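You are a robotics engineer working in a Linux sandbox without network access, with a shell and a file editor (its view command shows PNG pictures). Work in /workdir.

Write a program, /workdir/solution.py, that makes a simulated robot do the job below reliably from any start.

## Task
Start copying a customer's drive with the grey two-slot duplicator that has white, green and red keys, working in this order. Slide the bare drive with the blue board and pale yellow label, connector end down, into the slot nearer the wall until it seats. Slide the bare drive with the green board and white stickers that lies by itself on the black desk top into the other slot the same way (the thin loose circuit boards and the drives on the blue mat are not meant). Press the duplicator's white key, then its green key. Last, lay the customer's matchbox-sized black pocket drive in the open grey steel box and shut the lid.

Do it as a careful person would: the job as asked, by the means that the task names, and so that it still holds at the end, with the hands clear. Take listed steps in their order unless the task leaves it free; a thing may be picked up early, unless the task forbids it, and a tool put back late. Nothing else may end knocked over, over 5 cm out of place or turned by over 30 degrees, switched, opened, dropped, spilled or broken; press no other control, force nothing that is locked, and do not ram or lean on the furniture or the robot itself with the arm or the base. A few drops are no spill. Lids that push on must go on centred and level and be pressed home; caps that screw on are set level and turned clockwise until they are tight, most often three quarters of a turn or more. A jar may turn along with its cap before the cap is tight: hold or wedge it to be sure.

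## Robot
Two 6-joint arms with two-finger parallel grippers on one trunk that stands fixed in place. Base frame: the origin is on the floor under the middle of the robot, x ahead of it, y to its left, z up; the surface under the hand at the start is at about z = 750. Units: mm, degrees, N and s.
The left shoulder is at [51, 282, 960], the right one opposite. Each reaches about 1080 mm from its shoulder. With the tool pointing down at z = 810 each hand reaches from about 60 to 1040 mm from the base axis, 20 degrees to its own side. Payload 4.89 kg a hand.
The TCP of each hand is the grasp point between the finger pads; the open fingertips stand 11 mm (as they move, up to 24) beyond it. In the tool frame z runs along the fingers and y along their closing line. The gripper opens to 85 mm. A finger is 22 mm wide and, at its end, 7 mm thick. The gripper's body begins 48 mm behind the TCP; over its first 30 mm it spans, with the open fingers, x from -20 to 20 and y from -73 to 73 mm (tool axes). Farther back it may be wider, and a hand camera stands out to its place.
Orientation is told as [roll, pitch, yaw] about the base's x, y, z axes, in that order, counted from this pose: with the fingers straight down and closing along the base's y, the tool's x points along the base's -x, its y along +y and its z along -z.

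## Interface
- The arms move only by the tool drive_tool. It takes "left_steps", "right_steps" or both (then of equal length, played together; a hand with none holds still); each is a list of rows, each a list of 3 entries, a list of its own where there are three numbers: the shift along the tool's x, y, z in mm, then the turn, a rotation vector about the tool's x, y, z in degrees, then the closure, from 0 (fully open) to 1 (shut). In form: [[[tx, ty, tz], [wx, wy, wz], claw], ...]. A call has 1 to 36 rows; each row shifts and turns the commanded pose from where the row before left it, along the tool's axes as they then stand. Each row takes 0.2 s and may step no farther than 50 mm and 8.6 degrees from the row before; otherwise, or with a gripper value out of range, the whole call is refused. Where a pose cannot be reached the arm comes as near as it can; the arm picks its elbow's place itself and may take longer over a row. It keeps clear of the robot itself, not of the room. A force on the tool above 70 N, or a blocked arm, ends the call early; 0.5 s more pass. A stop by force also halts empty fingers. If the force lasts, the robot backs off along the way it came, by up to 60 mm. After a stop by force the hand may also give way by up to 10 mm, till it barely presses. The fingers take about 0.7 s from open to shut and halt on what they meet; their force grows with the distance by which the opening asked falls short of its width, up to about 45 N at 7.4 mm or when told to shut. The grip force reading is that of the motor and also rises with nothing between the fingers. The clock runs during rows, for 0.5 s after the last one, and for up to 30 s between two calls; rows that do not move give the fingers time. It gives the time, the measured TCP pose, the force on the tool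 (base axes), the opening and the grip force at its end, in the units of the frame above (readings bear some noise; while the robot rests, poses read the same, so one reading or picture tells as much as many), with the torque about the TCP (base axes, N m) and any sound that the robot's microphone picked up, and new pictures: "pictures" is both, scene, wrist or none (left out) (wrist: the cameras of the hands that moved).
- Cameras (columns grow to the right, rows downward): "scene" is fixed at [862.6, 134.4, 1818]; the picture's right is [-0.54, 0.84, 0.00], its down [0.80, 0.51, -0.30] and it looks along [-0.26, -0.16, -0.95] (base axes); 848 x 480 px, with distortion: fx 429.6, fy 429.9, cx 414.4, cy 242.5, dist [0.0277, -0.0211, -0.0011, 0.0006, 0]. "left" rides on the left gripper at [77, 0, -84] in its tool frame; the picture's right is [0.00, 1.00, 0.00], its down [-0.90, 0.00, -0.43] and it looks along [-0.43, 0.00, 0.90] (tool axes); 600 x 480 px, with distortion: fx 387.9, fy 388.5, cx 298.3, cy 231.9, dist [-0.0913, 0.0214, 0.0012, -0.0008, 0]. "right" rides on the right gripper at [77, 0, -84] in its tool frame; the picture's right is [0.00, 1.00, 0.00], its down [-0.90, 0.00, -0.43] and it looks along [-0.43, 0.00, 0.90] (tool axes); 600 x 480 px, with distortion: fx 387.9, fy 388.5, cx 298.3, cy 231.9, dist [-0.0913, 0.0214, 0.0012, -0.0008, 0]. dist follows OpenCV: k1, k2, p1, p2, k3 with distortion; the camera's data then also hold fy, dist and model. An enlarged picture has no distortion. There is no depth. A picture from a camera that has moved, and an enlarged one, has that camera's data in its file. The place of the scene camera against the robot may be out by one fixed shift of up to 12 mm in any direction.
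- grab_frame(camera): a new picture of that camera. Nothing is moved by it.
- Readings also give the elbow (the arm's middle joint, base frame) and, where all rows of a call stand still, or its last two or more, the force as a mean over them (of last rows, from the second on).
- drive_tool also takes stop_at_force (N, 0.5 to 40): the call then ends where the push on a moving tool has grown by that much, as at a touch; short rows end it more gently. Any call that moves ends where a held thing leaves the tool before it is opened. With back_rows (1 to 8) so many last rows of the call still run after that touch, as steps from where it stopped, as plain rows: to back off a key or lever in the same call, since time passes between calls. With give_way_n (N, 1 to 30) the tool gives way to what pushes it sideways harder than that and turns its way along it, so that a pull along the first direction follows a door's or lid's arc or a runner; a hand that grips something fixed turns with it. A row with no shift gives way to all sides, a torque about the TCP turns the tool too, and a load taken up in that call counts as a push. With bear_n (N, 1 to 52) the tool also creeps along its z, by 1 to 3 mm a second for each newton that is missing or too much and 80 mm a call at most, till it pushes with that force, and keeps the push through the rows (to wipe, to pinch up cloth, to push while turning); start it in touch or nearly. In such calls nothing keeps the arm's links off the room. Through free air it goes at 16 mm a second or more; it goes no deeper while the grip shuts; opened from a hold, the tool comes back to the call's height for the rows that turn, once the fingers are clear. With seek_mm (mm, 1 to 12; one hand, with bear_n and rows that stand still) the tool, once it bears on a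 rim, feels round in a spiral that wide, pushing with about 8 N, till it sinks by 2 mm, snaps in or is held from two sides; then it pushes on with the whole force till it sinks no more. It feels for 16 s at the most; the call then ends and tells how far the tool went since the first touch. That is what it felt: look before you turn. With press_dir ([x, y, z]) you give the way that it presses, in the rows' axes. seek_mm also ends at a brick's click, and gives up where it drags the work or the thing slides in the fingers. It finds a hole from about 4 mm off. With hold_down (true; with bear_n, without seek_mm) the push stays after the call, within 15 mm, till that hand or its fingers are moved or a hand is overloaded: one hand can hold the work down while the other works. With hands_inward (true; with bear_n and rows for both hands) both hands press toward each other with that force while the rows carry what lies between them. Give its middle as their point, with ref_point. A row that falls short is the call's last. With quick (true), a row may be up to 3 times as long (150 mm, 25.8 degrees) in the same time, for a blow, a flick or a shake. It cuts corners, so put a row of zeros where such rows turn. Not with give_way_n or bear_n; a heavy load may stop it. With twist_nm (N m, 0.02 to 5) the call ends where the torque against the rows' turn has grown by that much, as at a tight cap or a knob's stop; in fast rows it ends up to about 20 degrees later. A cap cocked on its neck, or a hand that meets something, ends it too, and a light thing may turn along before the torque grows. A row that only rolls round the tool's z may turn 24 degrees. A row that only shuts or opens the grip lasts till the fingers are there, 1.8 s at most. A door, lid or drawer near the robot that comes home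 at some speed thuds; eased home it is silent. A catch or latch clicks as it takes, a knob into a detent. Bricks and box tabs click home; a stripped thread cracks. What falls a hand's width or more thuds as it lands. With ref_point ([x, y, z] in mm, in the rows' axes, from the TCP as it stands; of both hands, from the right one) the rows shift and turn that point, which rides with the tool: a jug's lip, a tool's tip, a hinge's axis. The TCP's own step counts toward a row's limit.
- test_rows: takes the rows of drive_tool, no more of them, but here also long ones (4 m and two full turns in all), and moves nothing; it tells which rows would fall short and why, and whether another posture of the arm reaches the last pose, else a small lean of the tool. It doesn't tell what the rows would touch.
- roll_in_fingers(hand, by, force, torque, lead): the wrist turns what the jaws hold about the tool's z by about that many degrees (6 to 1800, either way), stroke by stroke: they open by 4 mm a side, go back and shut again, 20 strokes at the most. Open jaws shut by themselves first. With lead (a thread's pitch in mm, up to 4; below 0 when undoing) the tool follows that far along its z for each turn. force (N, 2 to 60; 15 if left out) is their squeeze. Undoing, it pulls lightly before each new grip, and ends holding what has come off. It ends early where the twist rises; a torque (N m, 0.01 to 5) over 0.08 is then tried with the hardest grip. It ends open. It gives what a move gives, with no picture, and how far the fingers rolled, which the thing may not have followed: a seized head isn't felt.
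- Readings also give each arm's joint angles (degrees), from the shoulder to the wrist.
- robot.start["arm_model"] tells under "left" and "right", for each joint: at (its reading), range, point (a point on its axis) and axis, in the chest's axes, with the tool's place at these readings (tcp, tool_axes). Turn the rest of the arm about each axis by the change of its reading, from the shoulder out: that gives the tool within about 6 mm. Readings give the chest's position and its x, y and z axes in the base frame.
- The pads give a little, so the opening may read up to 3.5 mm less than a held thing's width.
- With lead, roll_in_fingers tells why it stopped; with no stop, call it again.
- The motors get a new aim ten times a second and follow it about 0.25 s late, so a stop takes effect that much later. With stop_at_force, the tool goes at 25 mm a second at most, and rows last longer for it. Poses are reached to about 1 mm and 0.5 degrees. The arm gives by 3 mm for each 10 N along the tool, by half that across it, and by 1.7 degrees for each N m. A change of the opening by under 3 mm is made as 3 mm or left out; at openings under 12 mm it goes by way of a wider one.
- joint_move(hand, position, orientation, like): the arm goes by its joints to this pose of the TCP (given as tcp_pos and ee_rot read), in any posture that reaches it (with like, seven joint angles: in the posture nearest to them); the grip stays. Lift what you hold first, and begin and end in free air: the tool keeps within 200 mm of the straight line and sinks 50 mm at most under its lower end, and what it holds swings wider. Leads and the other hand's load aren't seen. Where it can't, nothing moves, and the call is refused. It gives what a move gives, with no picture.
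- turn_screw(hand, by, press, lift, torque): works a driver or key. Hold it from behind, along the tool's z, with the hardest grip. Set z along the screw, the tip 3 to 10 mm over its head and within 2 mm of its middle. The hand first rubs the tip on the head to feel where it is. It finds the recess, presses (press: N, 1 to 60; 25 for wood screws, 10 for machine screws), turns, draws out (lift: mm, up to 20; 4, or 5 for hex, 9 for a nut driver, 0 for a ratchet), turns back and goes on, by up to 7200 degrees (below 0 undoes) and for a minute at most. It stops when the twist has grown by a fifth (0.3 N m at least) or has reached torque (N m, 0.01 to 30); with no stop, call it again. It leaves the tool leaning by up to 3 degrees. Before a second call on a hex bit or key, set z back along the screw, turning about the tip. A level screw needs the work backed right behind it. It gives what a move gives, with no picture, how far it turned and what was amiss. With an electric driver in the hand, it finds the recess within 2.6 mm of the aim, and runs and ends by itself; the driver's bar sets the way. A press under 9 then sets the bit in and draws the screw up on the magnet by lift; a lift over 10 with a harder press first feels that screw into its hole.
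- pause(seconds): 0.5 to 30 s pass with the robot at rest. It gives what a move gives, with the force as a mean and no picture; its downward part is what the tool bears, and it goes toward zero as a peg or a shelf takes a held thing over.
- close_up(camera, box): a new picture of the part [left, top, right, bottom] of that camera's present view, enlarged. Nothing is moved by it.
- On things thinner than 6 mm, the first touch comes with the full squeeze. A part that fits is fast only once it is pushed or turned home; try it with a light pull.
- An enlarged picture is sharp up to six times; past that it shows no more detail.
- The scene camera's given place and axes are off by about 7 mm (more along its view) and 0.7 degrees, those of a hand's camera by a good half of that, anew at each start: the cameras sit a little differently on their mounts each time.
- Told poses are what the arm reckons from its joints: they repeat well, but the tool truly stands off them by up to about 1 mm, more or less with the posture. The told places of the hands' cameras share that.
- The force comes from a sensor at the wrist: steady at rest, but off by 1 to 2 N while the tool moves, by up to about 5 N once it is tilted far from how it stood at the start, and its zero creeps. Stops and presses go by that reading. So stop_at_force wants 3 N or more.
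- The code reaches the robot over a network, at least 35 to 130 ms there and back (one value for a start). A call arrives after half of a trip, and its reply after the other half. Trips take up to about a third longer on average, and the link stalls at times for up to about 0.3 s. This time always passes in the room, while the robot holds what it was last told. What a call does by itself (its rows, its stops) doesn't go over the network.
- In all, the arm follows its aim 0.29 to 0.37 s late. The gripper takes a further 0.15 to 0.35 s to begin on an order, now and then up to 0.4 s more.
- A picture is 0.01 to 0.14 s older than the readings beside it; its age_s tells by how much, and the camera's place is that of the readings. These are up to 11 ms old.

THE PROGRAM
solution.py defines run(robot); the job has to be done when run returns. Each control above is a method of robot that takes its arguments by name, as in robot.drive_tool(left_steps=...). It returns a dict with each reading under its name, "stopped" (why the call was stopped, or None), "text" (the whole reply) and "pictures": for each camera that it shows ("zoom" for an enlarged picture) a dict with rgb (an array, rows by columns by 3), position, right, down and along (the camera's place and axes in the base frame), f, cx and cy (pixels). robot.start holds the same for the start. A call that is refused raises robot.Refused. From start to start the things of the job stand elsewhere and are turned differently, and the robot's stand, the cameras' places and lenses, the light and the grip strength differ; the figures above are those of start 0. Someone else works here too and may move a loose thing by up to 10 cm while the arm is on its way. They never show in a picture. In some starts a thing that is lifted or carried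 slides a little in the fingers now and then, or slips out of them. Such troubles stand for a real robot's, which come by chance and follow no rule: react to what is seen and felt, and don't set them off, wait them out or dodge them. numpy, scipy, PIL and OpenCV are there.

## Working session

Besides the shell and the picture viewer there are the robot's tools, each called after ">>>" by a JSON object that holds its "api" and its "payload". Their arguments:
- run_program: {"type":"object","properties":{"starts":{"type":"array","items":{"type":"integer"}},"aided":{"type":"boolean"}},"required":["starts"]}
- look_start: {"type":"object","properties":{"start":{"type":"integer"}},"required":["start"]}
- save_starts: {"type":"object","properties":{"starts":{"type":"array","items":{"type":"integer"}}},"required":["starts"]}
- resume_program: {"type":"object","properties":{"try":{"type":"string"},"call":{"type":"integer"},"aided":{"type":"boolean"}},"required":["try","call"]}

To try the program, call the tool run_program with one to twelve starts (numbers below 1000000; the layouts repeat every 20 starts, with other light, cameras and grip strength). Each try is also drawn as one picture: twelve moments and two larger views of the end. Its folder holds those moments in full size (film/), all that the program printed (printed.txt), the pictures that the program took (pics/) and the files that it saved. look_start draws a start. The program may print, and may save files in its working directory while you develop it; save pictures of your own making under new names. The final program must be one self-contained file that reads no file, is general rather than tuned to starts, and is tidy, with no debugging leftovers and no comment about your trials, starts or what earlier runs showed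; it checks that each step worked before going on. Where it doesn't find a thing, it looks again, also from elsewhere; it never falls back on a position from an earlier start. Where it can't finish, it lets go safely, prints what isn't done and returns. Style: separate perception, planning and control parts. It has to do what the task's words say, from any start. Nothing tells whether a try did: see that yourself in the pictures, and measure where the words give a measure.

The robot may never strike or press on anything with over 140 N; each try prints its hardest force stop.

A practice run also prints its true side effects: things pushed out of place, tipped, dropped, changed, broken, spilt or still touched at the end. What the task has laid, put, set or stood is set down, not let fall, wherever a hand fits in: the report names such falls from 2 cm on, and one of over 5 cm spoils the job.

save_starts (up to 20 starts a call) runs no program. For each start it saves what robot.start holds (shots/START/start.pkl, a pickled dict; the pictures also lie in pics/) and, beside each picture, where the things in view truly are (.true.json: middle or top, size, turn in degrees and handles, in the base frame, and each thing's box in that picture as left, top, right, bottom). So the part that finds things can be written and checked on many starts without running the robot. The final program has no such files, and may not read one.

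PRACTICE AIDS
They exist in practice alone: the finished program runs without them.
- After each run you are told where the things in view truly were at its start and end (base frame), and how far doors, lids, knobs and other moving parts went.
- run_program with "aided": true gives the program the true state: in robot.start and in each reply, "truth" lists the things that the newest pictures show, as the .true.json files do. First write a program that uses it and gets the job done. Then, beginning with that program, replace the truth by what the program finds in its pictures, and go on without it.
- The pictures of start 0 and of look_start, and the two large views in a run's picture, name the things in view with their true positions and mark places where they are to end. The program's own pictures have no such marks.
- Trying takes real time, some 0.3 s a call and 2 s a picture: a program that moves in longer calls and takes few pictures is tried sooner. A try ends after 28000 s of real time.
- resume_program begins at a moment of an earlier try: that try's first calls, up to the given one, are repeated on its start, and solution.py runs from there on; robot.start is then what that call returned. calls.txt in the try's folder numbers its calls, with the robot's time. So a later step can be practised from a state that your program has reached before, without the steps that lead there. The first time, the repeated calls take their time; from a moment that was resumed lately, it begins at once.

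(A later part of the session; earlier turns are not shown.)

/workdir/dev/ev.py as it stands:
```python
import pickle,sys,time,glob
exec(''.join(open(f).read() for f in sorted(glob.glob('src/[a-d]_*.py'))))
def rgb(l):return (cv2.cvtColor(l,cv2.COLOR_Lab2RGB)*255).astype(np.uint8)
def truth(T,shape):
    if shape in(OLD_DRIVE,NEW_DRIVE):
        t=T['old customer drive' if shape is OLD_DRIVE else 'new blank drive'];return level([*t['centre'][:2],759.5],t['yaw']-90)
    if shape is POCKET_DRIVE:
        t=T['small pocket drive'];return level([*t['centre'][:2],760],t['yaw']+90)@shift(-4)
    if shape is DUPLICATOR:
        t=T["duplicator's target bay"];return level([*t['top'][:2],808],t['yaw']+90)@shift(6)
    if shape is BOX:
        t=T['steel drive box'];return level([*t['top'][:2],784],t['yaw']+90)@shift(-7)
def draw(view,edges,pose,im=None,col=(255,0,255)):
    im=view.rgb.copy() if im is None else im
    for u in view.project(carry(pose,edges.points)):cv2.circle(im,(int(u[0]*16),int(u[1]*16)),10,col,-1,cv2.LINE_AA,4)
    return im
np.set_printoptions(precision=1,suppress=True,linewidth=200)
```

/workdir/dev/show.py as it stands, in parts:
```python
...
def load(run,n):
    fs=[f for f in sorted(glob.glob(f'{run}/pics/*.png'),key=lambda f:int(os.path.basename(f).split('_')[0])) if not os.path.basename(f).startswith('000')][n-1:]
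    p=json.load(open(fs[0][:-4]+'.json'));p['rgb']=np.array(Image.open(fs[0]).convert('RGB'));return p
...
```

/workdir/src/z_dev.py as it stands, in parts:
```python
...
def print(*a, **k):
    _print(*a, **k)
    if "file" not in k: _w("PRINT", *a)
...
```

```bash
cd /workdir; cat src/g_job.py; cat src/z_dev.py; cat build.sh
```

```text
class Job:
    """The steps of the task. Each one looks afresh, checks its result, and may be called again after a setback."""
    SCENE_TILES = ((950, 0), (700, 0), (420, -40))
    SWEEP = ((800, -60), (800, 140), (1000, 50), (600, -120), (600, 120), (400, -120), (400, 100))

    def __init__(self, robot):
        self.robot = robot
        self.left, self.right = Hand(robot, "left"), Hand(robot, "right")
        self.last_seen = {}
        self.in_slot = {}
        self.pocket_laid = False

    # Finding things

    def overview(self, shapes):
        """Note where the scene camera sees these things."""
        whole = View(self.robot.start["pictures"]["scene"])
        missing = list(shapes)
        for tile in self.SCENE_TILES:
            if missing:
                middle = np.array([*tile, DESK])
                pixel, radius = whole.project(middle), 250 * whole.scale(middle)
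                box = np.clip([pixel - radius, pixel + radius], 0, whole.rgb.shape[1::-1]).astype(int)
                view = View(self.robot.close_up(camera="scene", box=box.ravel().tolist())["pictures"]["zoom"])
                for shape in list(missing):
                    pose = locate(view, shape, tile, 270, FROM_AFAR)
                    if pose is not None:
                        self.last_seen[shape] = pose
                        missing.remove(shape)

    def leads(self, hand, shape):
        """Places to look for a thing, the likeliest first."""
        if hand.lost_at is not None and shape not in (DUPLICATOR, BOX):
            place, hand.lost_at = hand.lost_at, None
            yield place
        if shape in self.last_seen:
            yield self.last_seen.pop(shape)[:2, 3]
        hand.park()
        self.overview([shape])
        if shape in self.last_seen:
            yield self.last_seen.pop(shape)[:2, 3]
        yield from self.SWEEP

    def find(self, hand, shape):
        for place in self.leads(hand, shape):
            with suppress(NoWay):
                pose = locate(hand.survey(place), shape, place, 190)
                if pose is not None:
                    self.last_seen[shape] = pose
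                    return pose
        raise Setback(f"the {shape.name} was not found")

    def find_again(self, view, shape, freedom=ON_DESK):
        """The exact pose of a thing that should still be where it was last seen."""
        pose, _ = confirm(view, shape, self.last_seen[shape], freedom, expected=True)
        if pose is None:
            raise Setback(f"the {shape.name} is no longer where it was")
        self.last_seen[shape] = level(pose[:3, 3], yaw_of(pose))
        return self.last_seen[shape]

    def close_in(self, hand, shape, tool_at, heights):
        """Come down over a thing in stages and look at each, in case it has been moved meanwhile."""
        for height in heights:
            hand.move(raised(tool_at(self.on_desk(shape)), height))
            self.find_again(hand.look(), shape)
        return self.on_desk(shape)

    def on_desk(self, shape):
        return at_height(self.last_seen[shape], DESK + shape.height)

    def obstacles(self):
        known = box_obstacles(self.on_desk(BOX)) if BOX in self.last_seen else []
        if DUPLICATOR in self.last_seen:
            known += duplicator_obstacles(self.on_desk(DUPLICATOR), self.in_slot.values())
        return known

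    def see_duplicator(self, view):
        """The duplicator's pose, from a view in which the drives in its slots hide parts of it."""
        for slot in self.in_slot.values():
            above = block((-52, 15), (-37, 37), (-11, 1))
            view.hide(carry(drive_in_slot(self.last_seen[DUPLICATOR], slot, -SLOT_DEPTH), above))
        return self.find_again(view, DUPLICATOR, (20, 20, 4, 0.3, 0.3, 10))

    def inspect_duplicator(self):
        """Look at the duplicator's top and front from close by; gives its pose and the view."""
        hand = self.left
        for searched in (False, True):
            if searched or DUPLICATOR not in self.last_seen:
                self.find(hand, DUPLICATOR)
            duplicator = self.last_seen[DUPLICATOR]
            post = viewpoint(carry(duplicator, (-15, 0, 5)), tool_axes(yaw_of(duplicator), 28), 220)
            hand.rise(post[2, 3])
            hand.set_out([[at_height(post, max(post[2, 3], hand.pose[2, 3])), post]])
            hand.move(post)
            hand.look()
            try:
                return self.see_duplicator(hand.view()), hand.view()
            except Setback:
                if searched:
                    raise

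    def look_at_box(self):
        """A view of the whole box and its lid from above."""
        hand = self.right
        hand.rise()
        posts = sorted(box_lookouts(self.on_desk(BOX)), key=lambda post: apart(post, hand.pose)[1])
        hand.set_out([[post] for post in posts])
        return hand.look()

    def inspect_box(self):
        """The open box's pose, and a view of it from above."""
        for searched in (False, True):
            if searched or BOX not in self.last_seen:
                self.find(self.right, BOX)
            view = self.look_at_box()
            try:
                self.find_again(view, BOX)
                return self.on_desk(BOX), view
            except Setback:
                if searched:
                    raise

    # Picking things up

    def take(self, hand, shape, grasp, ways, open_gap, width):
        """Grip a thing in the first of these ways that can be done, and give its pose in the tool's frame."""
        pose = self.find(hand, shape)
        hand.open_to(open_gap)
        grasps = [grasp(pose, open_gap, *way) for way in ways]
        way = ways[hand.set_out([[raised(tool, 150), tool] for tool in grasps], self.obstacles())]
        pose = self.close_in(hand, shape, lambda seen: grasp(seen, open_gap, *way), (110, 35))
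        hand.pick(grasp(pose, open_gap, *way), grasp(pose, width, *way), width)
        return np.linalg.inv(hand.pose) @ pose

    def drag_free(self, hand, shape, toward):
        """Slide a thing that the fingers cannot get at a little way toward a clear place."""
        pose = self.find(hand, shape)
        hand.open_to(0)
        top = shift(*pose[:3, 3])
        touches = [corner_on(top @ turn(z=yaw), tilt, 0) for tilt in (0, 20, 35) for yaw in (0, 45, -45, 90, -90)]
        touch = touches[hand.set_out([[raised(tool, 120), tool] for tool in touches], self.obstacles())]
        hand.move(raised(touch, 40))
        way = (toward - pose)[:2, 3]
        hand.drag(touch, unit(way) * np.clip(np.linalg.norm(way), 20, 50))

    def swing_drive(self, held, end, pitch, further=()):
        """Lift the drive that was just gripped and bring it low over the desk to above the lying pose end."""
        hand = self.left
        plans = [[pose @ np.linalg.inv(held) for pose in poses] for poses in drive_swings(hand.pose @ held, end, pitch)]
        hand.move(plans[0][0], stride=8.0)
        hand.move(*plans[hand.set_out([[*plan, *further] for plan in plans], self.obstacles())][1:])

    def stage_drive(self, shape):
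        """Lay a drive that lies awkwardly down before the duplicator."""
        hand, place = self.left, staging_place(self.on_desk(DUPLICATOR))
        ways = list(itertools.product((0, 15, -15, 30, -30), (0, 180)))
        try:
            held = self.take(hand, shape, drive_grasp, ways, DRIVE_OPEN_GAP, DRIVE_WIDTH)
        except NoWay:
            self.drag_free(hand, shape, place)
            raise
        self.swing_drive(held, place, 0)
        hand.touch_down(place @ np.linalg.inv(held), early=12.0)
        hand.let_go()
        self.last_seen[shape] = place

    def take_drive(self, shape):
        """Grip a drive with fingers that lean toward its connector, and give its pose in the tool's frame."""
        for staged in (False, True):
            try:
                return self.take(self.left, shape, drive_grasp, [(35,), (42,), (27,)], DRIVE_OPEN_GAP, DRIVE_WIDTH)
            except NoWay:
                if staged:
                    raise
                self.stage_drive(shape)

    # The steps

    def prepare(self):
        self.right.park()
        self.left.park()
        self.overview([DUPLICATOR, OLD_DRIVE, NEW_DRIVE, POCKET_DRIVE, BOX])
        self.left.calibrate()

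    def load_drive(self, shape, slot):
        if shape not in self.in_slot:
            self.inspect_duplicator()
            self.slide_in(shape, slot, self.take_drive(shape))
        if self.drive_standoff(shape) > 2:
            self.press_home(shape)
            if self.drive_standoff(shape) > 2:
                raise Setback(f"the {shape.name} is not seated")

    def see_held(self, view, shape, held):
        """The held drive's pose in the tool's frame. The drive is then left out of the view."""
        drive = locate_drive_near(view, shape, slipped_poses(self.left.pose @ held))
        if drive is None:
            raise Setback(f"the {shape.name} does not sit in the fingers as it should")
        view.hide(carry(drive, DRIVE_CORNERS))
        return np.linalg.inv(self.left.pose) @ drive

    def slide_in(self, shape, slot, held):
        """Turn the held drive and stand it upright, line it up with the slot by sight, and push it home."""
        hand = self.left

        def tool(place, height, aside=0.0):
            return drive_in_slot(self.last_seen[DUPLICATOR] @ shift(y=aside), place, height) @ np.linalg.inv(held)

        def sight():
            nonlocal held
            view = hand.look()
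            held = self.see_held(view, shape, held)
            self.see_duplicator(view)

        before = staging_place(self.on_desk(DUPLICATOR)) @ shift(-15) @ turn(z=180)
        self.swing_drive(held, before, 35, further=[tool(-90, 70), tool(slot, 20), tool(slot, -SLOT_DEPTH)])
        hand.move(tool(-130, 10), tool(-90, 70))
        sight()
        hand.move(tool(NEAR_SLOT, 22))
        sight()
        for ahead, aside in ((0, 0), (0, 0), (1.5, 0), (-1.5, 0), (0, 1.5), (0, -1.5), (3, 0), (-3, 0)):
            hand.move(tool(slot, 10), stride=10.0)
            sight()
            for height in (6, 4):
                hand.move(tool(slot + ahead, height, aside))
            if not hand.feel(tool(slot + ahead, -10, aside), force=4, stride=1.0):
                break
            hand.move(raised(hand.pose, 8), stride=4.0)
        else:
            raise Setback(f"the {shape.name} does not enter its slot")
        self.in_slot[shape] = slot
        try:
            if not hand.feel(raised(hand.pose, 15 - SLOT_DEPTH), force=10, stride=2.0):
                hand.feel(raised(hand.pose, -25), force=12, stride=1.0)
        finally:
            hand.let_go()

    def drive_standoff(self, shape):
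        """How far a drive stands above its seat."""
        duplicator, view = self.inspect_duplicator()
        slot = self.in_slot[shape]
        view.hide(carry(duplicator, block((-52, slot - 6), (-75, 75), (-58, 1))))
        guesses = [drive_in_slot(duplicator, slot, height) for height in np.arange(-SLOT_DEPTH, 0, 3.0)]
        drive = locate_drive_near(view, shape, guesses)
        if drive is None:
            del self.in_slot[shape]
            raise Setback(f"the {shape.name} is not in its slot")
        return drive[2, 3] - guesses[0][2, 3]

    def press_home(self, shape):
        hand = self.left
        top = self.last_seen[DUPLICATOR] @ shift(self.in_slot[shape], 0, 2 * DRIVE_HALF_LENGTH - SLOT_DEPTH)
        push = corner_on(top, 50, 0)
        hand.open_to(0)
        hand.move(at_height(hand.pose, push[2, 3] + 50), raised(push, 50))
        hand.feel(raised(push, -15), force=20, stride=2.0)
        hand.move(raised(push, 50))

    def press_key(self, key, before, after):
        """Press a key if the display reads as it should before, and see that it then reads as it should after."""
        hand = self.left
        duplicator, view = self.inspect_duplicator()
        if read_display(view, duplicator) == before:
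            hand.open_to(0)
            hand.move(raised(key_touch(self.on_desk(DUPLICATOR), key), 35))
            self.see_duplicator(hand.look())
            touch = key_touch(self.on_desk(DUPLICATOR), key)
            hand.move(raised(touch, 8), stride=10.0)
            hand.feel(raised(touch, -10), force=6, stride=1.0)
            hand.move(raised(touch, 25), stride=10.0)
            duplicator, view = self.inspect_duplicator()
        word = read_display(view, duplicator)
        if word not in after:
            raise Setback(f"the display reads {word or 'no known word'}")

    def change_hands(self):
        self.left.park()
        self.right.calibrate()

    def stow_pocket_drive(self):
        hand = self.right
        box, view = self.inspect_box()
        if self.pocket_laid and holds_pocket_drive(view, box):
            return
        self.pocket_laid = False
        try:
            self.take(hand, POCKET_DRIVE, pocket_grasp, [(0,), (180,)], POCKET_OPEN_GAP, POCKET_WIDTH)
        except NoWay:
            self.drag_free(hand, POCKET_DRIVE, box)
            raise
        hand.move(raised(hand.pose, POCKET_LIFT), stride=8.0)
        hand.move(low_approach(hand.pose, box))
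        hand.rise()
        rolls = (0, 30, -30, 60, -60)
        roll = rolls[hand.set_out([from_above(pocket_in_box(box, roll)) for roll in rolls])]
        box = self.close_in(hand, BOX, lambda pose: pocket_in_box(pose, roll), (220, 130, 65))
        hand.touch_down(pocket_in_box(box, roll), early=12.0)
        hand.let_go()
        self.pocket_laid = True
        box, view = self.inspect_box()
        if not holds_pocket_drive(view, box):
            raise Setback("the pocket drive is not in the box")

    def lid_is_shut(self):
        if BOX not in self.last_seen:
            return False
        box = self.on_desk(BOX)
        return locate(self.look_at_box(), SHUT_BOX, box[:2, 3], 120) is not None

    def shut_lid(self):
        hand = self.right
        if self.lid_is_shut():
            return
        box, view = self.inspect_box()
        angle = lid_angle(view, box)
        if angle is None:
            raise Setback("the lid cannot be made out")
        ways = list(itertools.product((35, 28), (90, -90)))
        way = ways[hand.set_out([from_above(*lid_stroke(box, angle, *way)) for way in ways])]
        hand.open_to(LID_GAP)
        first, *arc, last, free, clear = lid_stroke(box, angle, *way)
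        hand.move(first @ shift(z=-32))
        if apart(self.find_again(hand.look(), BOX), box)[0] > 6:
            raise Setback("the box has moved")
        if hand.feel(first, force=4, stride=2.0) or hand.feel(*arc, force=10):
            hand.move(hand.pose @ shift(z=-50), stride=10.0)
            raise Setback("the fingers met something at the lid")
        hand.move(last, stride=1.5)
        hand.move(free, stride=0.8)
        hand.move(clear, stride=10.0)
        if not self.lid_is_shut():
            raise Setback("the lid is not shut")

    def recover(self):
        """After a setback: put back what is still held, and get the hands up."""
        for hand in (self.left, self.right):
            if hand.load_width:
                hand.put_back()
            hand.rise()


def run(robot):
    job = Job(robot)
    steps = [("look over the desk", job.prepare),
             ("seat the blue drive in the far slot", lambda: job.load_drive(OLD_DRIVE, FAR_SLOT)),
             ("seat the green drive in the near slot", lambda: job.load_drive(NEW_DRIVE, NEAR_SLOT)),
             ("press the white key", lambda: job.press_key(WHITE_KEY, "STANDBY", ["READY"])),
             ("press the green key", lambda: job.press_key(GREEN_KEY, "READY", ["CLONING", "CLONED"])),
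             ("look over the box", job.change_hands),
             ("lay the pocket drive in the box", job.stow_pocket_drive),
             ("shut the lid", job.shut_lid)]
    for name, step in steps:
        for _ in range(4):
            try:
                step()
                break
            except Setback as setback:
                print(f"Setback while trying to {name}: {setback}")
                job.recover()
        else:
            print("not done", name)
            return
    job.right.park()


# ---- development logging (not part of the final program)
import pickle, traceback, sys, os
np.set_printoptions(precision=1, suppress=True, linewidth=220)
_LOG = open("log.txt", "w")
_S = dict(n=0, p=0, truth={}, pics=[])
def _w(*a): print(*a, file=_LOG, flush=True)
class _Robot:
    def __init__(s, r):
        s.r = r; s.start = r.start; s.Refused = r.Refused; s.note(r.start)
        if "scene" not in s.start["pictures"]: s.start = dict(s.start, pictures=s.grab_frame(camera="scene")["pictures"])
    def note(s, r):
        for t in r.get("truth") or []: _S["truth"][t["name"] + ("" if "centre" in t else "_top")] = t
    def __getattr__(s, name):
        def call(**kw):
            _S["n"] += 1
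            r = getattr(s.r, name)(**kw); s.note(r)
            if r.get("pictures"): _S["p"] += 1
            if name == "drive_tool":
                k = "left" if "left_steps" in kw else "right"
                ex = [x for x in r["text"].split("\n") if not x.startswith(("left_", "right_", "chest", "t:", "stopped", "truth")) and "joints allow" not in x and "picture" not in x]
                fr = sys._getframe(); names = []
                while fr:
                    if fr.f_code.co_name not in ("call", "play", "hold_still", "run", "_run", "<lambda>", "wrap", "<module>", "_run_code"): names.append(fr.f_code.co_name)
                    fr = fr.f_back
                if "look" not in names[:2] or r["stopped"]: _w(f"#{_S['n']} t{r['t']:.0f} {k[0]} {'<'.join(names[:3])} n{len(kw[k+'_steps'])}", np.array(r[k + "_tcp_pos"]), np.array(r[k + "_ee_rot"]), "F", np.array(r.get(k + "_mean force", r[k + "_ft_force"])),
                   "gap", r[k + "_finger_gap"], "j6", r[k + "_joint angles"][-1], ("STOP " + r["stopped"][:70]) if r["stopped"] else "", *[x[:90] for x in ex])
            elif name == "test_rows" and "every row is in reach" not in r: _w(f"#{_S['n']} test", r["text"][28:110])
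            return r
        return call
def _truth(shape):
    T = _S["truth"]
    try:
        if shape in (OLD_DRIVE, NEW_DRIVE):
            t = T["old customer drive" if shape is OLD_DRIVE else "new blank drive"]
            return level([*t["centre"][:2], 759.5], t["yaw"] - 90) if t["tilt"] < 3 and t["centre"][2] < 757 else (t["centre"], t["yaw"], t["tilt"])
        if shape is POCKET_DRIVE:
            t = T["small pocket drive"]; return level([*t["centre"][:2], t["centre"][2] + 5], t["yaw"] + 90) @ shift(-4)
        if shape is DUPLICATOR:
            t = T["duplicator's target bay_top"]; return level([*t["top"][:2], 808], t["yaw"] + 90) @ shift(6)
        if shape is BOX:
            t = T["steel drive box_top"]; return level([*t["top"][:2], 780.5], t["yaw"] + 90) @ shift(-7)
    except KeyError: return None
_confirm = confirm
def confirm(view, shape, guess, freedom=ON_DESK, expected=False):
    pose, score = _confirm(view, shape, guess, freedom, expected)
    if pose is not None or sys._getframe(1).f_code.co_name != "<listcomp>" and sys._getframe(1).f_code.co_name != "locate":
        f = fit(view, shape.edges, fit(view, shape.edges, guess, freedom, 5.).pose, freedom, 2.); T = _truth(shape)
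        _w("   ", f"p{_S['p']}", shape.name, "OK" if pose is not None else "NO", f"like {likeness(view, shape, f.pose):.2f} sup {f.support:.2f} shown {f.shown:.2f}", "moved", step_between(guess, f.pose),
           *(("err", step_between(T, f.pose)) if isinstance(T, np.ndarray) else ("mid", carry(f.pose, (0, 0, -4.75)), "down", f.pose[:3, 0] * 57.3, "true", T)))
        _S["pics"].append((_S["p"], shape.name, guess, f.pose, np.packbits(view.clear), view.pose))
    return pose, score
def _logged(name):
    f = globals()[name]
    def wrap(*a, **k):
        r = f(*a, **k); _w("    ", name, "->", r); return r
    globals()[name] = wrap
for _n in ("calibrate_mount", "lid_angle", "read_display", "holds_pocket_drive"): _logged(_n)
_print = print
def print(*a, **k):
    _print(*a, **k)
    if "file" not in k: _w("PRINT", *a)
_run = run
def run(robot):
    try: _run(_Robot(robot))
    except Exception: _w(traceback.format_exc()); _print(traceback.format_exc()[-600:])
    pickle.dump(_S["pics"], open("fits.pkl", "wb"))
#!/bin/sh
cd /workdir
cat src/[a-g]_*.py > solution.py
[ "$1" = final ] || cat src/z_dev.py >> solution.py
python -c "exec(open('solution.py').read())" && rm -f log.txt && wc -l solution.py
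```

```bash
cd /workdir; ls runs | tail -20; ls dev; grep -n "test\|PRINT\|heard" runs/018_start121/log.txt | tail -30; grep -h "heard" runs/018_*/log.txt | cut -c1-250
```

```text
013_start20
014_start20
015_start20
016_start20
017_start101
017_start103
017_start104
017_start107
017_start109
017_start111
017_start113
017_start119
018_start102
018_start105
018_start106
018_start108
018_start110
018_start112
018_start121
018_start124
D.pkl
base.py
cal.py
col.py
disp.py
ev.py
kin.py
lib.py
mean.pkl
mont.py
res1.py
show.py
t1.py
t10.py
t11.py
t12.py
t13.py
t14.py
t2.py
t3.py
t4.py
t5.py
t6.py
t7.py
t8.py
t9.py
tab2.py
x20.npy
209:#256 test  row 3, 4, 5, 6, 7, 8, 9, 10, 11, 12, 13, 14, 15, 16, 17, 18 (row 3: joint 6 at it
210:PRINT Setback while trying to shut the lid: the right hand has no way to its goal
215:#263 test  row 10, 11, 12, 13, 14, 15 (row 10: the arm would meet the robot's body; short by
216:#264 test  row 2, 3, 4, 5, 15, 16, 17, 18, 19, 20 (row 2: joint 6 at its end (1 is at the sh
217:#265 test  row 3, 4, 5, 6, 7, 8, 9, 10, 11, 12, 13, 14, 15, 16, 17, 18 (row 3: joint 6 at it
218:#266 test  row 13, 14, 15, 16, 17, 18 (row 13: the arm would meet the robot's body; short by
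219:#267 test  row 12, 13, 14, 15 (row 12: the arm would meet the robot's body; short by 20.0 mm
220:#268 test  row 2, 3, 4, 5, 17, 18, 19, 20 (row 2: joint 6 at its end (1 is at the shoulder);
221:#269 test  row 3, 4, 5, 6, 7, 8, 9, 10, 11, 12, 13, 14, 15, 16, 17, 18 (row 3: joint 6 at it
222:#270 test  row 15, 16, 17, 18 (row 15: the arm would meet the robot's body; short by 20.0 mm
223:PRINT Setback while trying to shut the lid: the right hand has no way to its goal
228:#277 test  row 10, 11, 12, 13, 14, 15 (row 10: the arm would meet the robot's body; short by
229:#278 test  row 2, 3, 4, 5, 15, 16, 17, 18, 19, 20 (row 2: joint 6 at its end (1 is at the sh
230:#279 test  row 2, 3, 4, 5, 6, 7, 8, 9, 10, 11, 12, 13, 14, 15, 16, 17 (row 2: joint 6 at its
231:#280 test  row 13, 14, 15, 16, 17, 18 (row 13: the arm would meet the robot's body; short by
232:#281 test  row 12, 13, 14, 15 (row 12: the arm would meet the robot's body; short by 19.0 mm
233:#282 test  row 2, 3, 4, 5, 17, 18, 19, 20 (row 2: joint 6 at its end (1 is at the shoulder);
234:#283 test  row 2, 3, 4, 5, 6, 7, 8, 9, 10, 11, 12, 13, 14, 15, 16, 17 (row 2: joint 6 at its
235:#284 test  row 15, 16, 17, 18 (row 15: the arm would meet the robot's body; short by 19.0 mm
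236:PRINT Setback while trying to shut the lid: the right hand has no way to its goal
241:#291 test  row 10, 11, 12, 13, 14, 15 (row 10: the arm would meet the robot's body; short by
242:#292 test  row 2, 3, 4, 5, 15, 16, 17, 18, 19, 20 (row 2: joint 6 at its end (1 is at the sh
243:#293 test  row 2, 3, 4, 5, 6, 7, 8, 9, 10, 11, 12, 13, 14, 15, 16, 17 (row 2: joint 6 at its
244:#294 test  row 13, 14, 15, 16, 17, 18 (row 13: the arm would meet the robot's body; short by
245:#295 test  row 12, 13, 14, 15 (row 12: the arm would meet the robot's body; short by 18.0 mm
246:#296 test  row 2, 3, 4, 5, 17, 18, 19, 20 (row 2: joint 6 at its end (1 is at the shoulder);
247:#297 test  row 2, 3, 4, 5, 6, 7, 8, 9, 10, 11, 12, 13, 14, 15, 16, 17 (row 2: joint 6 at its
248:#298 test  row 15, 16, 17, 18 (row 15: the arm would meet the robot's body; short by 18.0 mm
249:PRINT Setback while trying to shut the lid: the right hand has no way to its goal
250:PRINT not done shut the lid
#135 t232 l feel<press_key<_run_module_as_main n18 [971.   91.4 833.8] [  0.3 -48.1   0.3] F [ 0.6 -2.6  2.8] gap 0.0 j6 10.2 STOP stopped in row 16 (left hand): the force on the tool changed by as muc heard: click
#151 t248 l feel<press_key<_run_module_as_main n18 [973.3  49.  834. ] [  0.3 -47.8  -0.1] F [-0.2 -3.   2.6] gap 0.0 j6 11.9 STOP stopped in row 17 (left hand): the force on the tool changed by as muc heard: click
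#176 t290 l feel<press_key<_run_module_as_main n19 [973.2  93.8 833.3] [  0.1 -47.7   0.2] F [-0.4 -1.2  2.5] gap 0.0 j6 9.9 STOP stopped in row 17 (left hand): the force on the tool changed by as muc heard: click
#192 t308 l feel<press_key<_run_module_as_main n18 [973.8  50.2 833.2] [ -0.3 -47.9   0.3] F [-0.6 -0.8  2.9] gap 0.0 j6 12.0 STOP stopped in row 17 (left hand): the force on the tool changed by as muc heard: click
#136 t223 l feel<press_key<_run_module_as_main n19 [971.4  93.2 833.4] [ -0.1 -48.4   0.2] F [1.6 0.8 2.4] gap 0.0 j6 9.8 STOP stopped in row 17 (left hand): the force on the tool changed by as muc heard: click
#152 t241 l feel<press_key<_run_module_as_main n19 [974.6  50.4 833.7] [  0.5 -48.   -0.4] F [ 2.  -0.2  2.2] gap 0.0 j6 11.6 STOP stopped in row 18 (left hand): the force on the tool changed by as muc heard: click
#124 t224 l feel<press_key<_run_module_as_main n19 [972.9 143.8 833.7] [  0.1 -48.2   0. ] F [ 3.6 -0.8  1.2] gap 0.0 j6 7.3 STOP stopped in row 17 (left hand): the force on the tool changed by as muc heard: click
#140 t242 l feel<press_key<_run_module_as_main n19 [974.2 100.7 833.3] [ -0.1 -47.8   0.1] F [ 2.3 -1.   1.4] gap 0.0 j6 9.5 STOP stopped in row 17 (left hand): the force on the tool changed by as muc heard: click
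#135 t230 l feel<press_key<_run_module_as_main n18 [971.7 143.  833.9] [  0.2 -48.4   0.1] F [2.1 0.7 3.3] gap 0.0 j6 7.4 STOP stopped in row 18 (left hand): the force on the tool changed by as muc heard: click
#151 t248 l feel<press_key<_run_module_as_main n19 [973.7  99.9 833.8] [ -0.2 -48.3   0.5] F [1.4 0.8 3.4] gap 0.0 j6 9.7 STOP stopped in row 17 (left hand): the force on the tool changed by as muc heard: click
#162 t251 l feel<press_key<_run_module_as_main n19 [972.2  93.  834.6] [ -0.1 -48.1  -0.1] F [0.3 0.1 1.3] gap 0.0 j6 9.6 STOP stopped in row 16 (left hand): the force on the tool changed by as muc heard: click
#178 t267 l feel<press_key<_run_module_as_main n18 [974.3  49.5 834.8] [ -0.2 -48.3   0. ] F [0.  0.6 1.4] gap 0.0 j6 11.7 STOP stopped in row 15 (left hand): the force on the tool changed by as muc heard: click
#339 t532 r move<close_in<stow_pocket_drive n4 [375.  -43.9 907.1] [ 0.1  0.  53.1] F [0.9 0.1 1.1] gap 0.0 j6 -19.0 STOP stopped in row 4 (right hand): the held thing left the tool; the comma heard: thud
#152 t250 l feel<press_key<_run_module_as_main n19 [973.7  93.1 833.6] [ -0.1 -48.    0.3] F [2.2 0.1 3.5] gap 0.0 j6 10.0 STOP stopped in row 17 (left hand): the force on the tool changed by as muc heard: click
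#168 t268 l feel<press_key<_run_module_as_main n19 [974.6  49.6 834.1] [ -0.1 -48.2   0.3] F [ 1.7 -0.8  3.2] gap 0.0 j6 12.1 STOP stopped in row 19 (left hand): the force on the tool changed by as muc heard: click
#129 t223 l move<slide_in<load_drive n4 [978.5  49.4 902.5] [  1.  -55.1  -0.4] F [-1.2 -1.7  2.7] gap 51.9 j6 10.3 STOP stopped in row 4 (left hand): the held thing left the tool; the comman heard: thud
```

```bash
cd /workdir; python - <<'E'
import json,glob
for s in range(20):
    try: T=json.load(open(glob.glob(f'shots/{s}/pics/*scene*.true.json')[0]))
    except Exception as e: print(s,e); continue
    T = T if isinstance(T,list) else T.get('things',T)
    d={}
    for t in T: d[t['name']+('' if 'centre' in t else '_top')]=t
    if s==0: print([k for k in d])
    b=d.get('steel drive box_top'); 
    print(s,'box',b and (b['top'],round(b['yaw']+90)), [ (k,d[k].get('centre',d[k].get('top')),d[k].get('size')) for k in d if 'lamp' in k])
E
```

```text
['old customer drive', "duplicator's source bay_top", 'new blank drive', "duplicator's target bay_top", 'duplicator power key', 'duplicator clone key', 'small pocket drive', 'steel drive box_top', 'steel box lid', 'box lock screw', 'folded blue wiping cloth', 'steel drive box', 'kitchen scale tare button', 'kitchen scale', 'monitor power button', 'white screw pot']
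0 box ([420.0, -107.0, 753.0], 266) []
1 box ([386.0, -103.0, 753.0], 40) []
2 box ([387.0, -123.0, 753.0], 71) []
3 box ([355.0, -33.0, 753.0], 12) []
4 box ([365.0, -128.0, 753.0], -23) []
5 box ([427.0, -138.0, 753.0], 11) []
6 box ([396.0, -124.0, 753.0], 54) []
7 box ([356.0, -58.0, 753.0], -65) []
8 box ([365.0, -55.0, 753.0], 17) []
9 box ([388.0, 9.0, 753.0], -48) []
10 box ([379.0, -79.0, 753.0], -39) []
11 box ([336.0, -131.0, 753.0], -32) []
12 box ([379.0, -39.0, 753.0], 53) []
13 box ([414.0, 21.0, 753.0], -11) []
14 box ([397.0, -207.0, 753.0], 71) []
15 box ([422.0, -157.0, 753.0], -64) []
16 box ([373.0, -11.0, 753.0], -7) []
17 box ([393.0, -34.0, 753.0], -42) []
18 box ([385.0, -64.0, 753.0], 78) []
19 box ([381.0, -156.0, 753.0], 26) []
```

```bash
cd /workdir; for f in runs/01[78]_*/log.txt; do grep -q "left the tool\|slipped" $f && { echo == $f; grep -B9 -A2 "left the tool" $f | cut -c1-170 | grep -v "^    "; }; done | head -90
```

```text
== runs/017_start101/log.txt
#58 t92 l feel<touch_down<pick n6 [841.8  48.8 774.5] [  0.3  34.7 180. ] F [-0.7 -2.3  1.6] gap 81.3 j6 -163.8 
#59 t95 l feel<touch_down<pick n18 [842.   48.6 766.4] [  0.   34.9 179.8] F [ 0.1 -1.3  3. ] gap 81.6 j6 -163.9 STOP stopped in row 12 (left hand): the force on the tool
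#60 t96 l move<pick<take_drive n1 [839.2  49.1 772.7] [   0.1   34.9 -179.6] F [ 0.  -1.8  1.3] gap 81.3 j6 -163.4 
#61 t97 l move<pick<take_drive n1 [840.   48.3 770.6] [  0.1  34.9 179.9] F [-0.2 -2.2  1. ] gap 81.3 j6 -163.8 
#62 t99 l grip<pick<take_drive n5 [840.   48.4 770.3] [ -0.2  35.1 179.8] F [-0.3 -1.6  1.6] gap 69.7 j6 -163.9 
#63 t100 l move<take_drive<load_drive n3 [840.   48.6 789.5] [ -0.2  35.1 179.7] F [-0.9 -1.2  0.5] gap 69.7 j6 -163.9 
#64 t101 l move<take_drive<load_drive n3 [839.8  49.4 850. ] [ -0.2  35.1 179.7] F [-0.4 -1.4  0. ] gap 69.7 j6 -163.9 
#65 test row 1, 2, 3, 4, 5, 6, 7 (row 1: joint 6 at its end (1 is at the shoulder); short b
#67 t105 l move<set_out<slide_in n31 [841.7  49.1 861.8] [  42.6    9.7 -100.8] F [-0.5 -1.9  1.7] gap 26.5 j6 -89.5 STOP stopped in row 14 (left hand): the held thing le
PRINT Setback while trying to seat the blue drive in the far slot: the load slipped out of the fingers
#69 t106 l move<rise<recover n4 [ 841.7   48.9 1000.5] [  42.6    9.7 -100.9] F [-0.7 -1.9  1.3] gap 0.0 j6 -89.6 
--
#131 t196 l feel<touch_down<pick n6 [682.   88.7 775.1] [  0.2  34.9 179.9] F [-0.5 -1.7  1.9] gap 81.3 j6 -162.6 
#132 t199 l feel<touch_down<pick n19 [681.9  88.8 766.5] [ -0.1  35.2 179.7] F [-0.7 -1.8  3. ] gap 81.3 j6 -162.6 STOP stopped in row 13 (left hand): the force on the to
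#133 t200 l move<pick<take_drive n1 [679.3  88.5 772.6] [ -0.2  35.2 179.6] F [-0.6 -1.7  1.3] gap 81.3 j6 -162.6 
#134 t201 l move<pick<take_drive n1 [680.6  88.6 770.7] [   0.2   34.8 -179.7] F [-0.9 -1.8  1.3] gap 81.3 j6 -162.0 
#135 t203 l grip<pick<take_drive n5 [680.5  88.7 770.8] [   0.2   34.8 -179.7] F [-1.  -2.   1.5] gap 69.7 j6 -162.0 
#136 t204 l move<take_drive<load_drive n3 [680.4  89.  790. ] [   0.2   34.8 -179.6] F [-0.6 -1.7  0.3] gap 69.7 j6 -162.0 
#137 t206 l move<take_drive<load_drive n3 [680.8  89.1 849.8] [   0.2   34.8 -179.6] F [-0.9 -1.6  0.4] gap 69.7 j6 -162.0 
#138 test row 1, 2, 3, 4, 5, 6, 7 (row 1: joint 6 at its end (1 is at the shoulder); short b
#140 t210 l move<set_out<slide_in n31 [794.3  60.  870. ] [ 43.  -25.7 -65.1] F [-0.6 -2.4  1.3] gap 43.9 j6 -40.3 STOP stopped in row 22 (left hand): the held thing left
PRINT Setback while trying to seat the green drive in the near slot: the load slipped out of the fingers
#142 t212 l move<rise<recover n4 [ 794.4   60.6 1000.6] [ 42.9 -25.8 -65. ] F [-1.1 -2.2  1.2] gap 0.0 j6 -40.2 
== runs/017_start104/log.txt
#46 t77 l move<close_in<take_drive n2 [842.1  49.8 801.3] [   0.4   35.  -179.8] F [-0.2 -0.4 -0.6] gap 81.1 j6 -163.7 
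#48 t80 l feel<touch_down<pick n6 [841.9  50.  774.7] [ -0.4  35.3 179.7] F [ 0.3 -0.2 -0.3] gap 81.1 j6 -164.0 
#49 t83 l feel<touch_down<pick n18 [841.1  49.9 766.4] [   0.    34.9 -179.5] F [ 0.3 -0.6  0.3] gap 81.1 j6 -163.3 STOP stopped in row 13 (left hand): the force on the t
#50 t84 l move<pick<take_drive n1 [839.6  50.4 772.3] [  0.   34.9 180. ] F [ 0.4 -0.6 -0.9] gap 81.1 j6 -163.8 
#51 t85 l move<pick<take_drive n1 [839.3  49.4 770.5] [  0.   34.9 180. ] F [ 0.  -0.5 -1. ] gap 81.1 j6 -163.7 
#52 t87 l grip<pick<take_drive n5 [839.3  49.4 770.6] [   0.    34.9 -180. ] F [-0.  -0.4 -0.6] gap 69.6 j6 -163.7 
#53 t88 l move<take_drive<load_drive n3 [839.4  49.5 790.1] [   0.    34.8 -180. ] F [ 0.  -0.5 -2.2] gap 69.6 j6 -163.7 
#54 t90 l move<take_drive<load_drive n3 [838.6  50.  850.3] [   0.    34.8 -180. ] F [-0.5 -0.4 -2. ] gap 69.6 j6 -163.7 
#56 t92 l move<set_out<slide_in n31 [840.5  49.7 859.1] [  35.2   23.  -118.5] F [ 0.  -0.6 -1.3] gap 25.9 j6 -110.5 STOP stopped in row 10 (left hand): the held thing le
PRINT Setback while trying to seat the blue drive in the far slot: the load slipped out of the fingers
#58 t94 l move<rise<recover n4 [ 840.5   49.7 1000. ] [  35.1   22.9 -118.6] F [ 0.1 -0.8 -1.3] gap 0.0 j6 -110.5 
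--
#238 t335 r move<close_in<take_pocket_drive n2 [ 851.  -140.9  811.4] [ 0.3  0.1 -0.1] F [ 0.2 -0.1  0.3] gap 49.9 j6 10.2 
#240 t338 r feel<touch_down<pick n7 [ 850.9 -141.   779.3] [-0.2  0.  -0.1] F [0.1 0.1 0.2] gap 49.9 j6 10.4 
#241 t342 r feel<touch_down<pick n18 [ 850.9 -141.   771.2] [-0.1  0.   0.4] F [0.1 0.2 1.1] gap 50.4 j6 9.9 STOP stopped in row 13 (right hand): the force on the tool ch
#242 t342 r move<pick<take_pocket_drive n1 [ 851.1 -142.1  776.5] [-0.1  0.  -0.1] F [ 0.   0.  -0.2] gap 50.4 j6 10.3 
#243 t343 r move<pick<take_pocket_drive n1 [ 850.9 -141.4  774.8] [0.2 0.1 0.3] F [0.1 0.2 0.1] gap 50.4 j6 9.9 
#244 t345 r grip<pick<take_pocket_drive n5 [ 850.9 -141.3  774.8] [0.2 0.1 0.3] F [0.1 0.1 0. ] gap 29.5 j6 9.9 
#245 t347 r move<take_pocket_drive<stow_pocket_drive n3 [ 850.8 -141.1  794.9] [0.2 0.1 0.3] F [ 0.1  0.2 -0.8] gap 29.5 j6 9.9 
#247 t349 r move<rise<stow_pocket_drive n9 [ 850.9 -141.3 1000. ] [0.2 0.1 0.3] F [ 0.5  0.4 -1. ] gap 29.5 j6 9.9 
#249 t352 r move<set_out<stow_pocket_drive n20 [ 665.3 -135.7 1000.3] [ 0.3 -0.1 -8.3] F [ 0.5  0.  -0.1] gap 0.0 j6 21.8 STOP stopped in row 8 (right hand): the held thi
PRINT Setback while trying to lay the pocket drive in the box: the load slipped out of the fingers
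#251 t354 r move<set_out<look_at_box n10 [ 417.2 -116.6 1034.6] [-0.1 -0.1 67.5] F [ 0.4  0.1 -0.3] gap 0.0 j6 -43.7 
== runs/018_start105/log.txt
#104 t183 l feel<touch_down<pick n6 [681.4  89.5 775.4] [  -0.4   35.1 -180. ] F [-0.3 -0.5  0.8] gap 80.9 j6 -162.2 
#105 t187 l feel<touch_down<pick n19 [681.7  89.7 766.1] [   0.    35.  -179.7] F [-0.4 -0.8  1.6] gap 81.1 j6 -162.1 STOP stopped in row 14 (left hand): the force on the
#106 t188 l move<pick<take n1 [679.6  90.2 772.2] [  0.1  35.  179.8] F [-0.5 -0.4 -0.2] gap 81.1 j6 -162.6 
#107 t188 l move<pick<take n1 [679.6  90.  770.3] [   0.1   35.  -179.7] F [ 0.  -0.4  0.4] gap 80.9 j6 -162.1 
#108 t191 l pick<take<take_drive n5 [679.5  90.  770.4] [   0.2   35.  -179.6] F [-0.3 -0.8  0.6] gap 69.6 j6 -162.1 
#109 t192 l move<swing_drive<slide_in n4 [680.   90.  796.7] [   0.1   34.9 -179.7] F [-0.2 -0.5 -1. ] gap 69.6 j6 -162.1 
#110 test row 2, 3, 4, 5, 6, 7, 8, 9, 10 (row 2: joint 6 at its end (1 is at the shoulder); 
#111 test row 1, 2, 3, 4, 7, 8, 9, 10, 11, 12, 13, 14, 15 (row 1: joint 6 at its end (1 is a
#113 t194 l move<set_out<swing_drive n1 [680.1  89.9 796.9] [   0.1   34.9 -179.7] F [-0.3 -0.5 -1. ] gap 69.6 j6 -162.1 
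#114 t199 l move<swing_drive<slide_in n36 [784.1  59.3 819.2] [  0.9  12.8 -68.1] F [ 0.  -0.1 -1. ] gap 0.0 j6 -47.5 STOP stopped in row 23 (left hand): the held thing l
#115 t200 l move<swing_drive<slide_in n4 [784.2  59.2 819.3] [  0.9  12.8 -68.1] F [-0.1 -1.  -0.1] gap 0.0 j6 -47.6 
PRINT Setback while trying to seat the green drive in the near slot: the load slipped in the fingers
== runs/018_start112/log.txt
#90 t149 l feel<touch_down<pick n6 [682.8  89.9 774. ] [   0.    35.3 -179.9] F [-0.7  0.7 -0.2] gap 82.9 j6 -162.4 
#91 t152 l feel<touch_down<pick n18 [682.2  89.4 767. ] [   0.1   34.9 -179.9] F [-1.6  0.6  3.6] gap 81.6 j6 -162.3 STOP stopped in row 11 (left hand): the force on the 
#92 t152 l move<pick<take n1 [679.9  89.8 772.1] [   0.1   34.9 -179.9] F [-0.1  0.8 -0.5] gap 81.3 j6 -162.3 
#93 t153 l move<pick<take n1 [679.5  90.  771.1] [   0.1   34.8 -179.9] F [-0.6  0.5 -0.5] gap 81.3 j6 -162.3 
#94 t155 l pick<take<take_drive n5 [679.6  90.  771.4] [   0.    35.  -179.9] F [-0.5  0.5 -0.4] gap 69.4 j6 -162.3 
#95 t157 l move<swing_drive<slide_in n4 [679.8  90.2 797.3] [   0.    34.9 -179.9] F [-0.6  0.3 -1.9] gap 69.4 j6 -162.3 
#96 test row 2, 3, 4, 5, 6, 7, 8, 9, 10 (row 2: joint 6 at its end (1 is at the shoulder); 
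#97 test row 7, 8 (row 7: joint 6 at its end (1 is at the shoulder); short by 1.0 mm and 22
#99 t158 l move<set_out<swing_drive n1 [679.9  90.2 798.3] [   0.    34.9 -179.9] F [-0.7  0.2 -2.1] gap 69.4 j6 -162.3 
#100 t160 l move<swing_drive<slide_in n36 [705.1  78.8 803.6] [   0.4   29.8 -152.4] F [-0.5  0.4 -1.2] gap 29.4 j6 -131.8 STOP stopped in row 6 (left hand): the held thi
#101 t161 l move<swing_drive<slide_in n4 [705.   78.9 803.8] [   0.4   29.8 -152.4] F [-0.6  0.5 -0.8] gap 0.0 j6 -131.8 
PRINT Setback while trying to seat the green drive in the near slot: the load slipped in the fingers
--
#328 t516 r move<pick<take n1 [ 850.9 -136.1  776.4] [ 0.3 -0.3 -0.1] F [ 0.1 -0.9  0.3] gap 46.4 j6 10.6 
#329 t517 r move<pick<take n1 [ 850.9 -136.1  774.8] [-0.1  0.  -0.6] F [ 0.4 -0.9  0.2] gap 46.4 j6 11.2 
#330 t519 r pick<take<stow_pocket_drive n5 [ 850.9 -136.1  774.8] [-0.1  0.  -0.5] F [ 0.3 -0.3  0.5] gap 29.4 j6 11.1 
#331 t521 r move<stow_pocket_drive<_run_module_as_main n6 [ 850.4 -136.1  820. ] [-0.1  0.  -0.5] F [ 0.4 -0.7 -0.4] gap 29.4 j6 11.1 
#332 t524 r move<stow_pocket_drive<_run_module_as_main n12 [578.1 -84.  820.3] [-0.1 -0.1 -0.5] F [ 0.8 -0.1  0. ] gap 29.4 j6 21.0 
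#334 t526 r move<rise<stow_pocket_drive n8 [ 578.3  -83.3 1000.8] [-0.2  0.  -0.5] F [ 0.4 -0.8 -0.8] gap 29.4 j6 21.0 
#336 t529 r move<set_out<stow_pocket_drive n9 [374.1 -44.3 999.4] [ 0.  -0.1 53.7] F [ 0.6 -0.3  0. ] gap 29.4 j6 -19.5 
#337 t530 r move<close_in<stow_pocket_drive n1 [374.5 -44.5 997.4] [ 0.1  0.  53.6] F [ 0.7 -0.1  0.1] gap 29.4 j6 -19.5 
#339 t532 r move<close_in<stow_pocket_drive n4 [375.  -43.9 907.1] [ 0.1  0.  53.1] F [0.9 0.1 1.1] gap 0.0 j6 -19.0 STOP stopped in row 4 (right hand): the held thing le
#340 t534 r move<close_in<stow_pocket_drive n4 [375.  -43.9 907.2] [ 0.1  0.  53.1] F [ 0.9 -0.1  1. ] gap 0.0 j6 -19.0 
PRINT Setback while trying to lay the pocket drive in the box: the load slipped in the fingers
== runs/018_start124/log.txt
#120 t206 l pick<take<take_drive n5 [679.   90.3 770.6] [  0.3  35.  179.9] F [-0.5 -1.   1.8] gap 69.4 j6 -162.7 
#121 t208 l move<swing_drive<slide_in n4 [679.2  90.2 796.8] [  0.3  34.9 179.9] F [-0.5 -0.9  0.1] gap 69.4 j6 -162.7 
#122 test row 2, 3, 4, 5, 6, 7, 8, 9, 10 (row 2: joint 6 at its end (1 is at the shoulder); 
```

```bash
cd /workdir; ls runs/018_start124 runs/018_start124/film; cat dev/res1.py; cat dev/kin.py | head -60; cat dev/show.py
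```

```text
runs/018_start124:
calls.txt
film
film.png
fits.pkl
log.txt
pics
printed.txt
solution.py

runs/018_start124/film:
00_0s.png
01_49s.png
02_65s.png
03_91s.png
04_111s.png
05_133s.png
06_166s.png
07_195s.png
08_232s.png
09_286s.png
10_340s.png
11_387s.png

def _run(robot):
    job=Job(robot);job.right.mount=np.array([-.7,-2.8,2.2,.1,-.2,.2]);hand=job.right
    box=level([420,-102,784],-94)
    job.last_seen[BOX]=box
    box=job.find_again(hand.look(),BOX);box=job.on_desk(BOX)
    way=(35,-90)
    if apart(hand.pose,lid_cage(box,110,*way))[1]>90: way=(35,90)
    hand.move(lid_cage(box,110,*way),stride=10)
    hand.feel(*[lid_cage(box,a,*way) for a in np.linspace(100,40,7)],force=10)
    for a in (30,20,12,6,3,0,-2):
        hand.feel(lid_cage(box,a,*way),force=10,stride=5 if a>10 else 1.5)
        hand.look();_w(a,_S["truth"]["steel box lid"]["now"])
import numpy as np, pickle
from scipy.spatial.transform import Rotation as Rot
class Arm:
    def __init__(s, start, hand):
        m=start['arm_model'][hand]
        keep=[i for i,r in enumerate(m['range']) if r[1]>r[0]]
        s.keep=keep
        C=np.array(start['chest axes']).T; o=np.array(start['chest position'])
        s.q0=np.array(m['at'])[keep]; s.lim=np.array(m['range'])[keep]
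        s.pt=np.array(m['point'])[keep]@C.T+o
        s.ax=np.array(m['axis'])[keep]@C.T; s.ax/=np.linalg.norm(s.ax,axis=1)[:,None]
        s.p0=C@np.array(m['tcp'])+o
        s.R0=Rot.from_matrix(C@np.array(m['tool_axes']).T).as_matrix()
    def fk(s,q):
        R=np.eye(3);t=np.zeros(3);P=[];A=[]
        for i in range(6):
            P.append(R@s.pt[i]+t);A.append(R@s.ax[i])
            r=Rot.from_rotvec(s.ax[i]*np.radians(q[i]-s.q0[i])).as_matrix()
            t=R@(s.pt[i]-r@s.pt[i])+t;R=R@r
        return R@s.p0+t,R@s.R0,np.array(P),np.array(A)
    def ik(s,p,R,q,it=60,lim=True):
        q=np.array(q,float)
        for _ in range(it):
            pp,RR,P,A=s.fk(q)
            e=np.r_[p-pp,200*Rot.from_matrix(R@RR.T).as_rotvec()]
            if np.linalg.norm(e)<0.05:break
            J=np.vstack([np.cross(A,pp-P).T,200*A.T])
            d=np.degrees(np.linalg.solve(J.T@J+25*np.eye(6),J.T@e))
            d*=min(1,20/np.abs(d).max())
            q+=d
            if lim:q=np.clip(q,s.lim[:,0],s.lim[:,1])
            else: q[2]=max(q[2],2)
        return q,np.linalg.norm(e)
def frame(z,x):
    z=np.array(z,float);z/=np.linalg.norm(z);x=np.array(x,float);x-=z*(x@z);x/=np.linalg.norm(x)
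    return np.c_[x,np.cross(z,x),z]
# show.py run n1 n2 ... : pictures of these calls with the fitted edges
exec(open('dev/ev.py').read())
import json,os
from PIL import Image
def load(run,n):
    fs=[f for f in sorted(glob.glob(f'{run}/pics/*.png'),key=lambda f:int(os.path.basename(f).split('_')[0])) if not os.path.basename(f).startswith('000')][n-1:]
    p=json.load(open(fs[0][:-4]+'.json'));p['rgb']=np.array(Image.open(fs[0]).convert('RGB'));return p
def view_of(run,n,pose=None,clear=None):
    v=View(load(run,n))
    if pose is not None:v.pose=pose
    if clear is not None:v.clear=np.unpackbits(clear).reshape(v.clear.shape)
    return v
SH={s.name:s for s in(OLD_DRIVE,NEW_DRIVE,POCKET_DRIVE,DUPLICATOR,BOX)}
if __name__=='__main__':
    run=glob.glob('runs/'+sys.argv[1]+'*')[0];F=pickle.load(open(run+'/fits.pkl','rb'));ims=[]
    for n in map(int,sys.argv[2:]):
        im=load(run,n)['rgb'].copy()
        for m,name,g,p,c,vp in F:
            if m==n:
                v=view_of(run,n,vp,c);im=draw(v,SH[name].edges,p,im)
                im[(v.clear-cv2.erode(v.clear,np.ones((3,3))))>0]=255,255,0
        cv2.putText(im,str(n),(5,20),0,.7,(255,255,0),2);ims.append(cv2.resize(im,(600,480)) if im.shape[1]!=600 else im)
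    c=min(3,len(ims));ims+=[ims[0]*0]*(-len(ims)%c)
    cv2.imwrite('pics/a.png',np.vstack([np.hstack(ims[i:i+c]) for i in range(0,len(ims),c)])[...,::-1])
```

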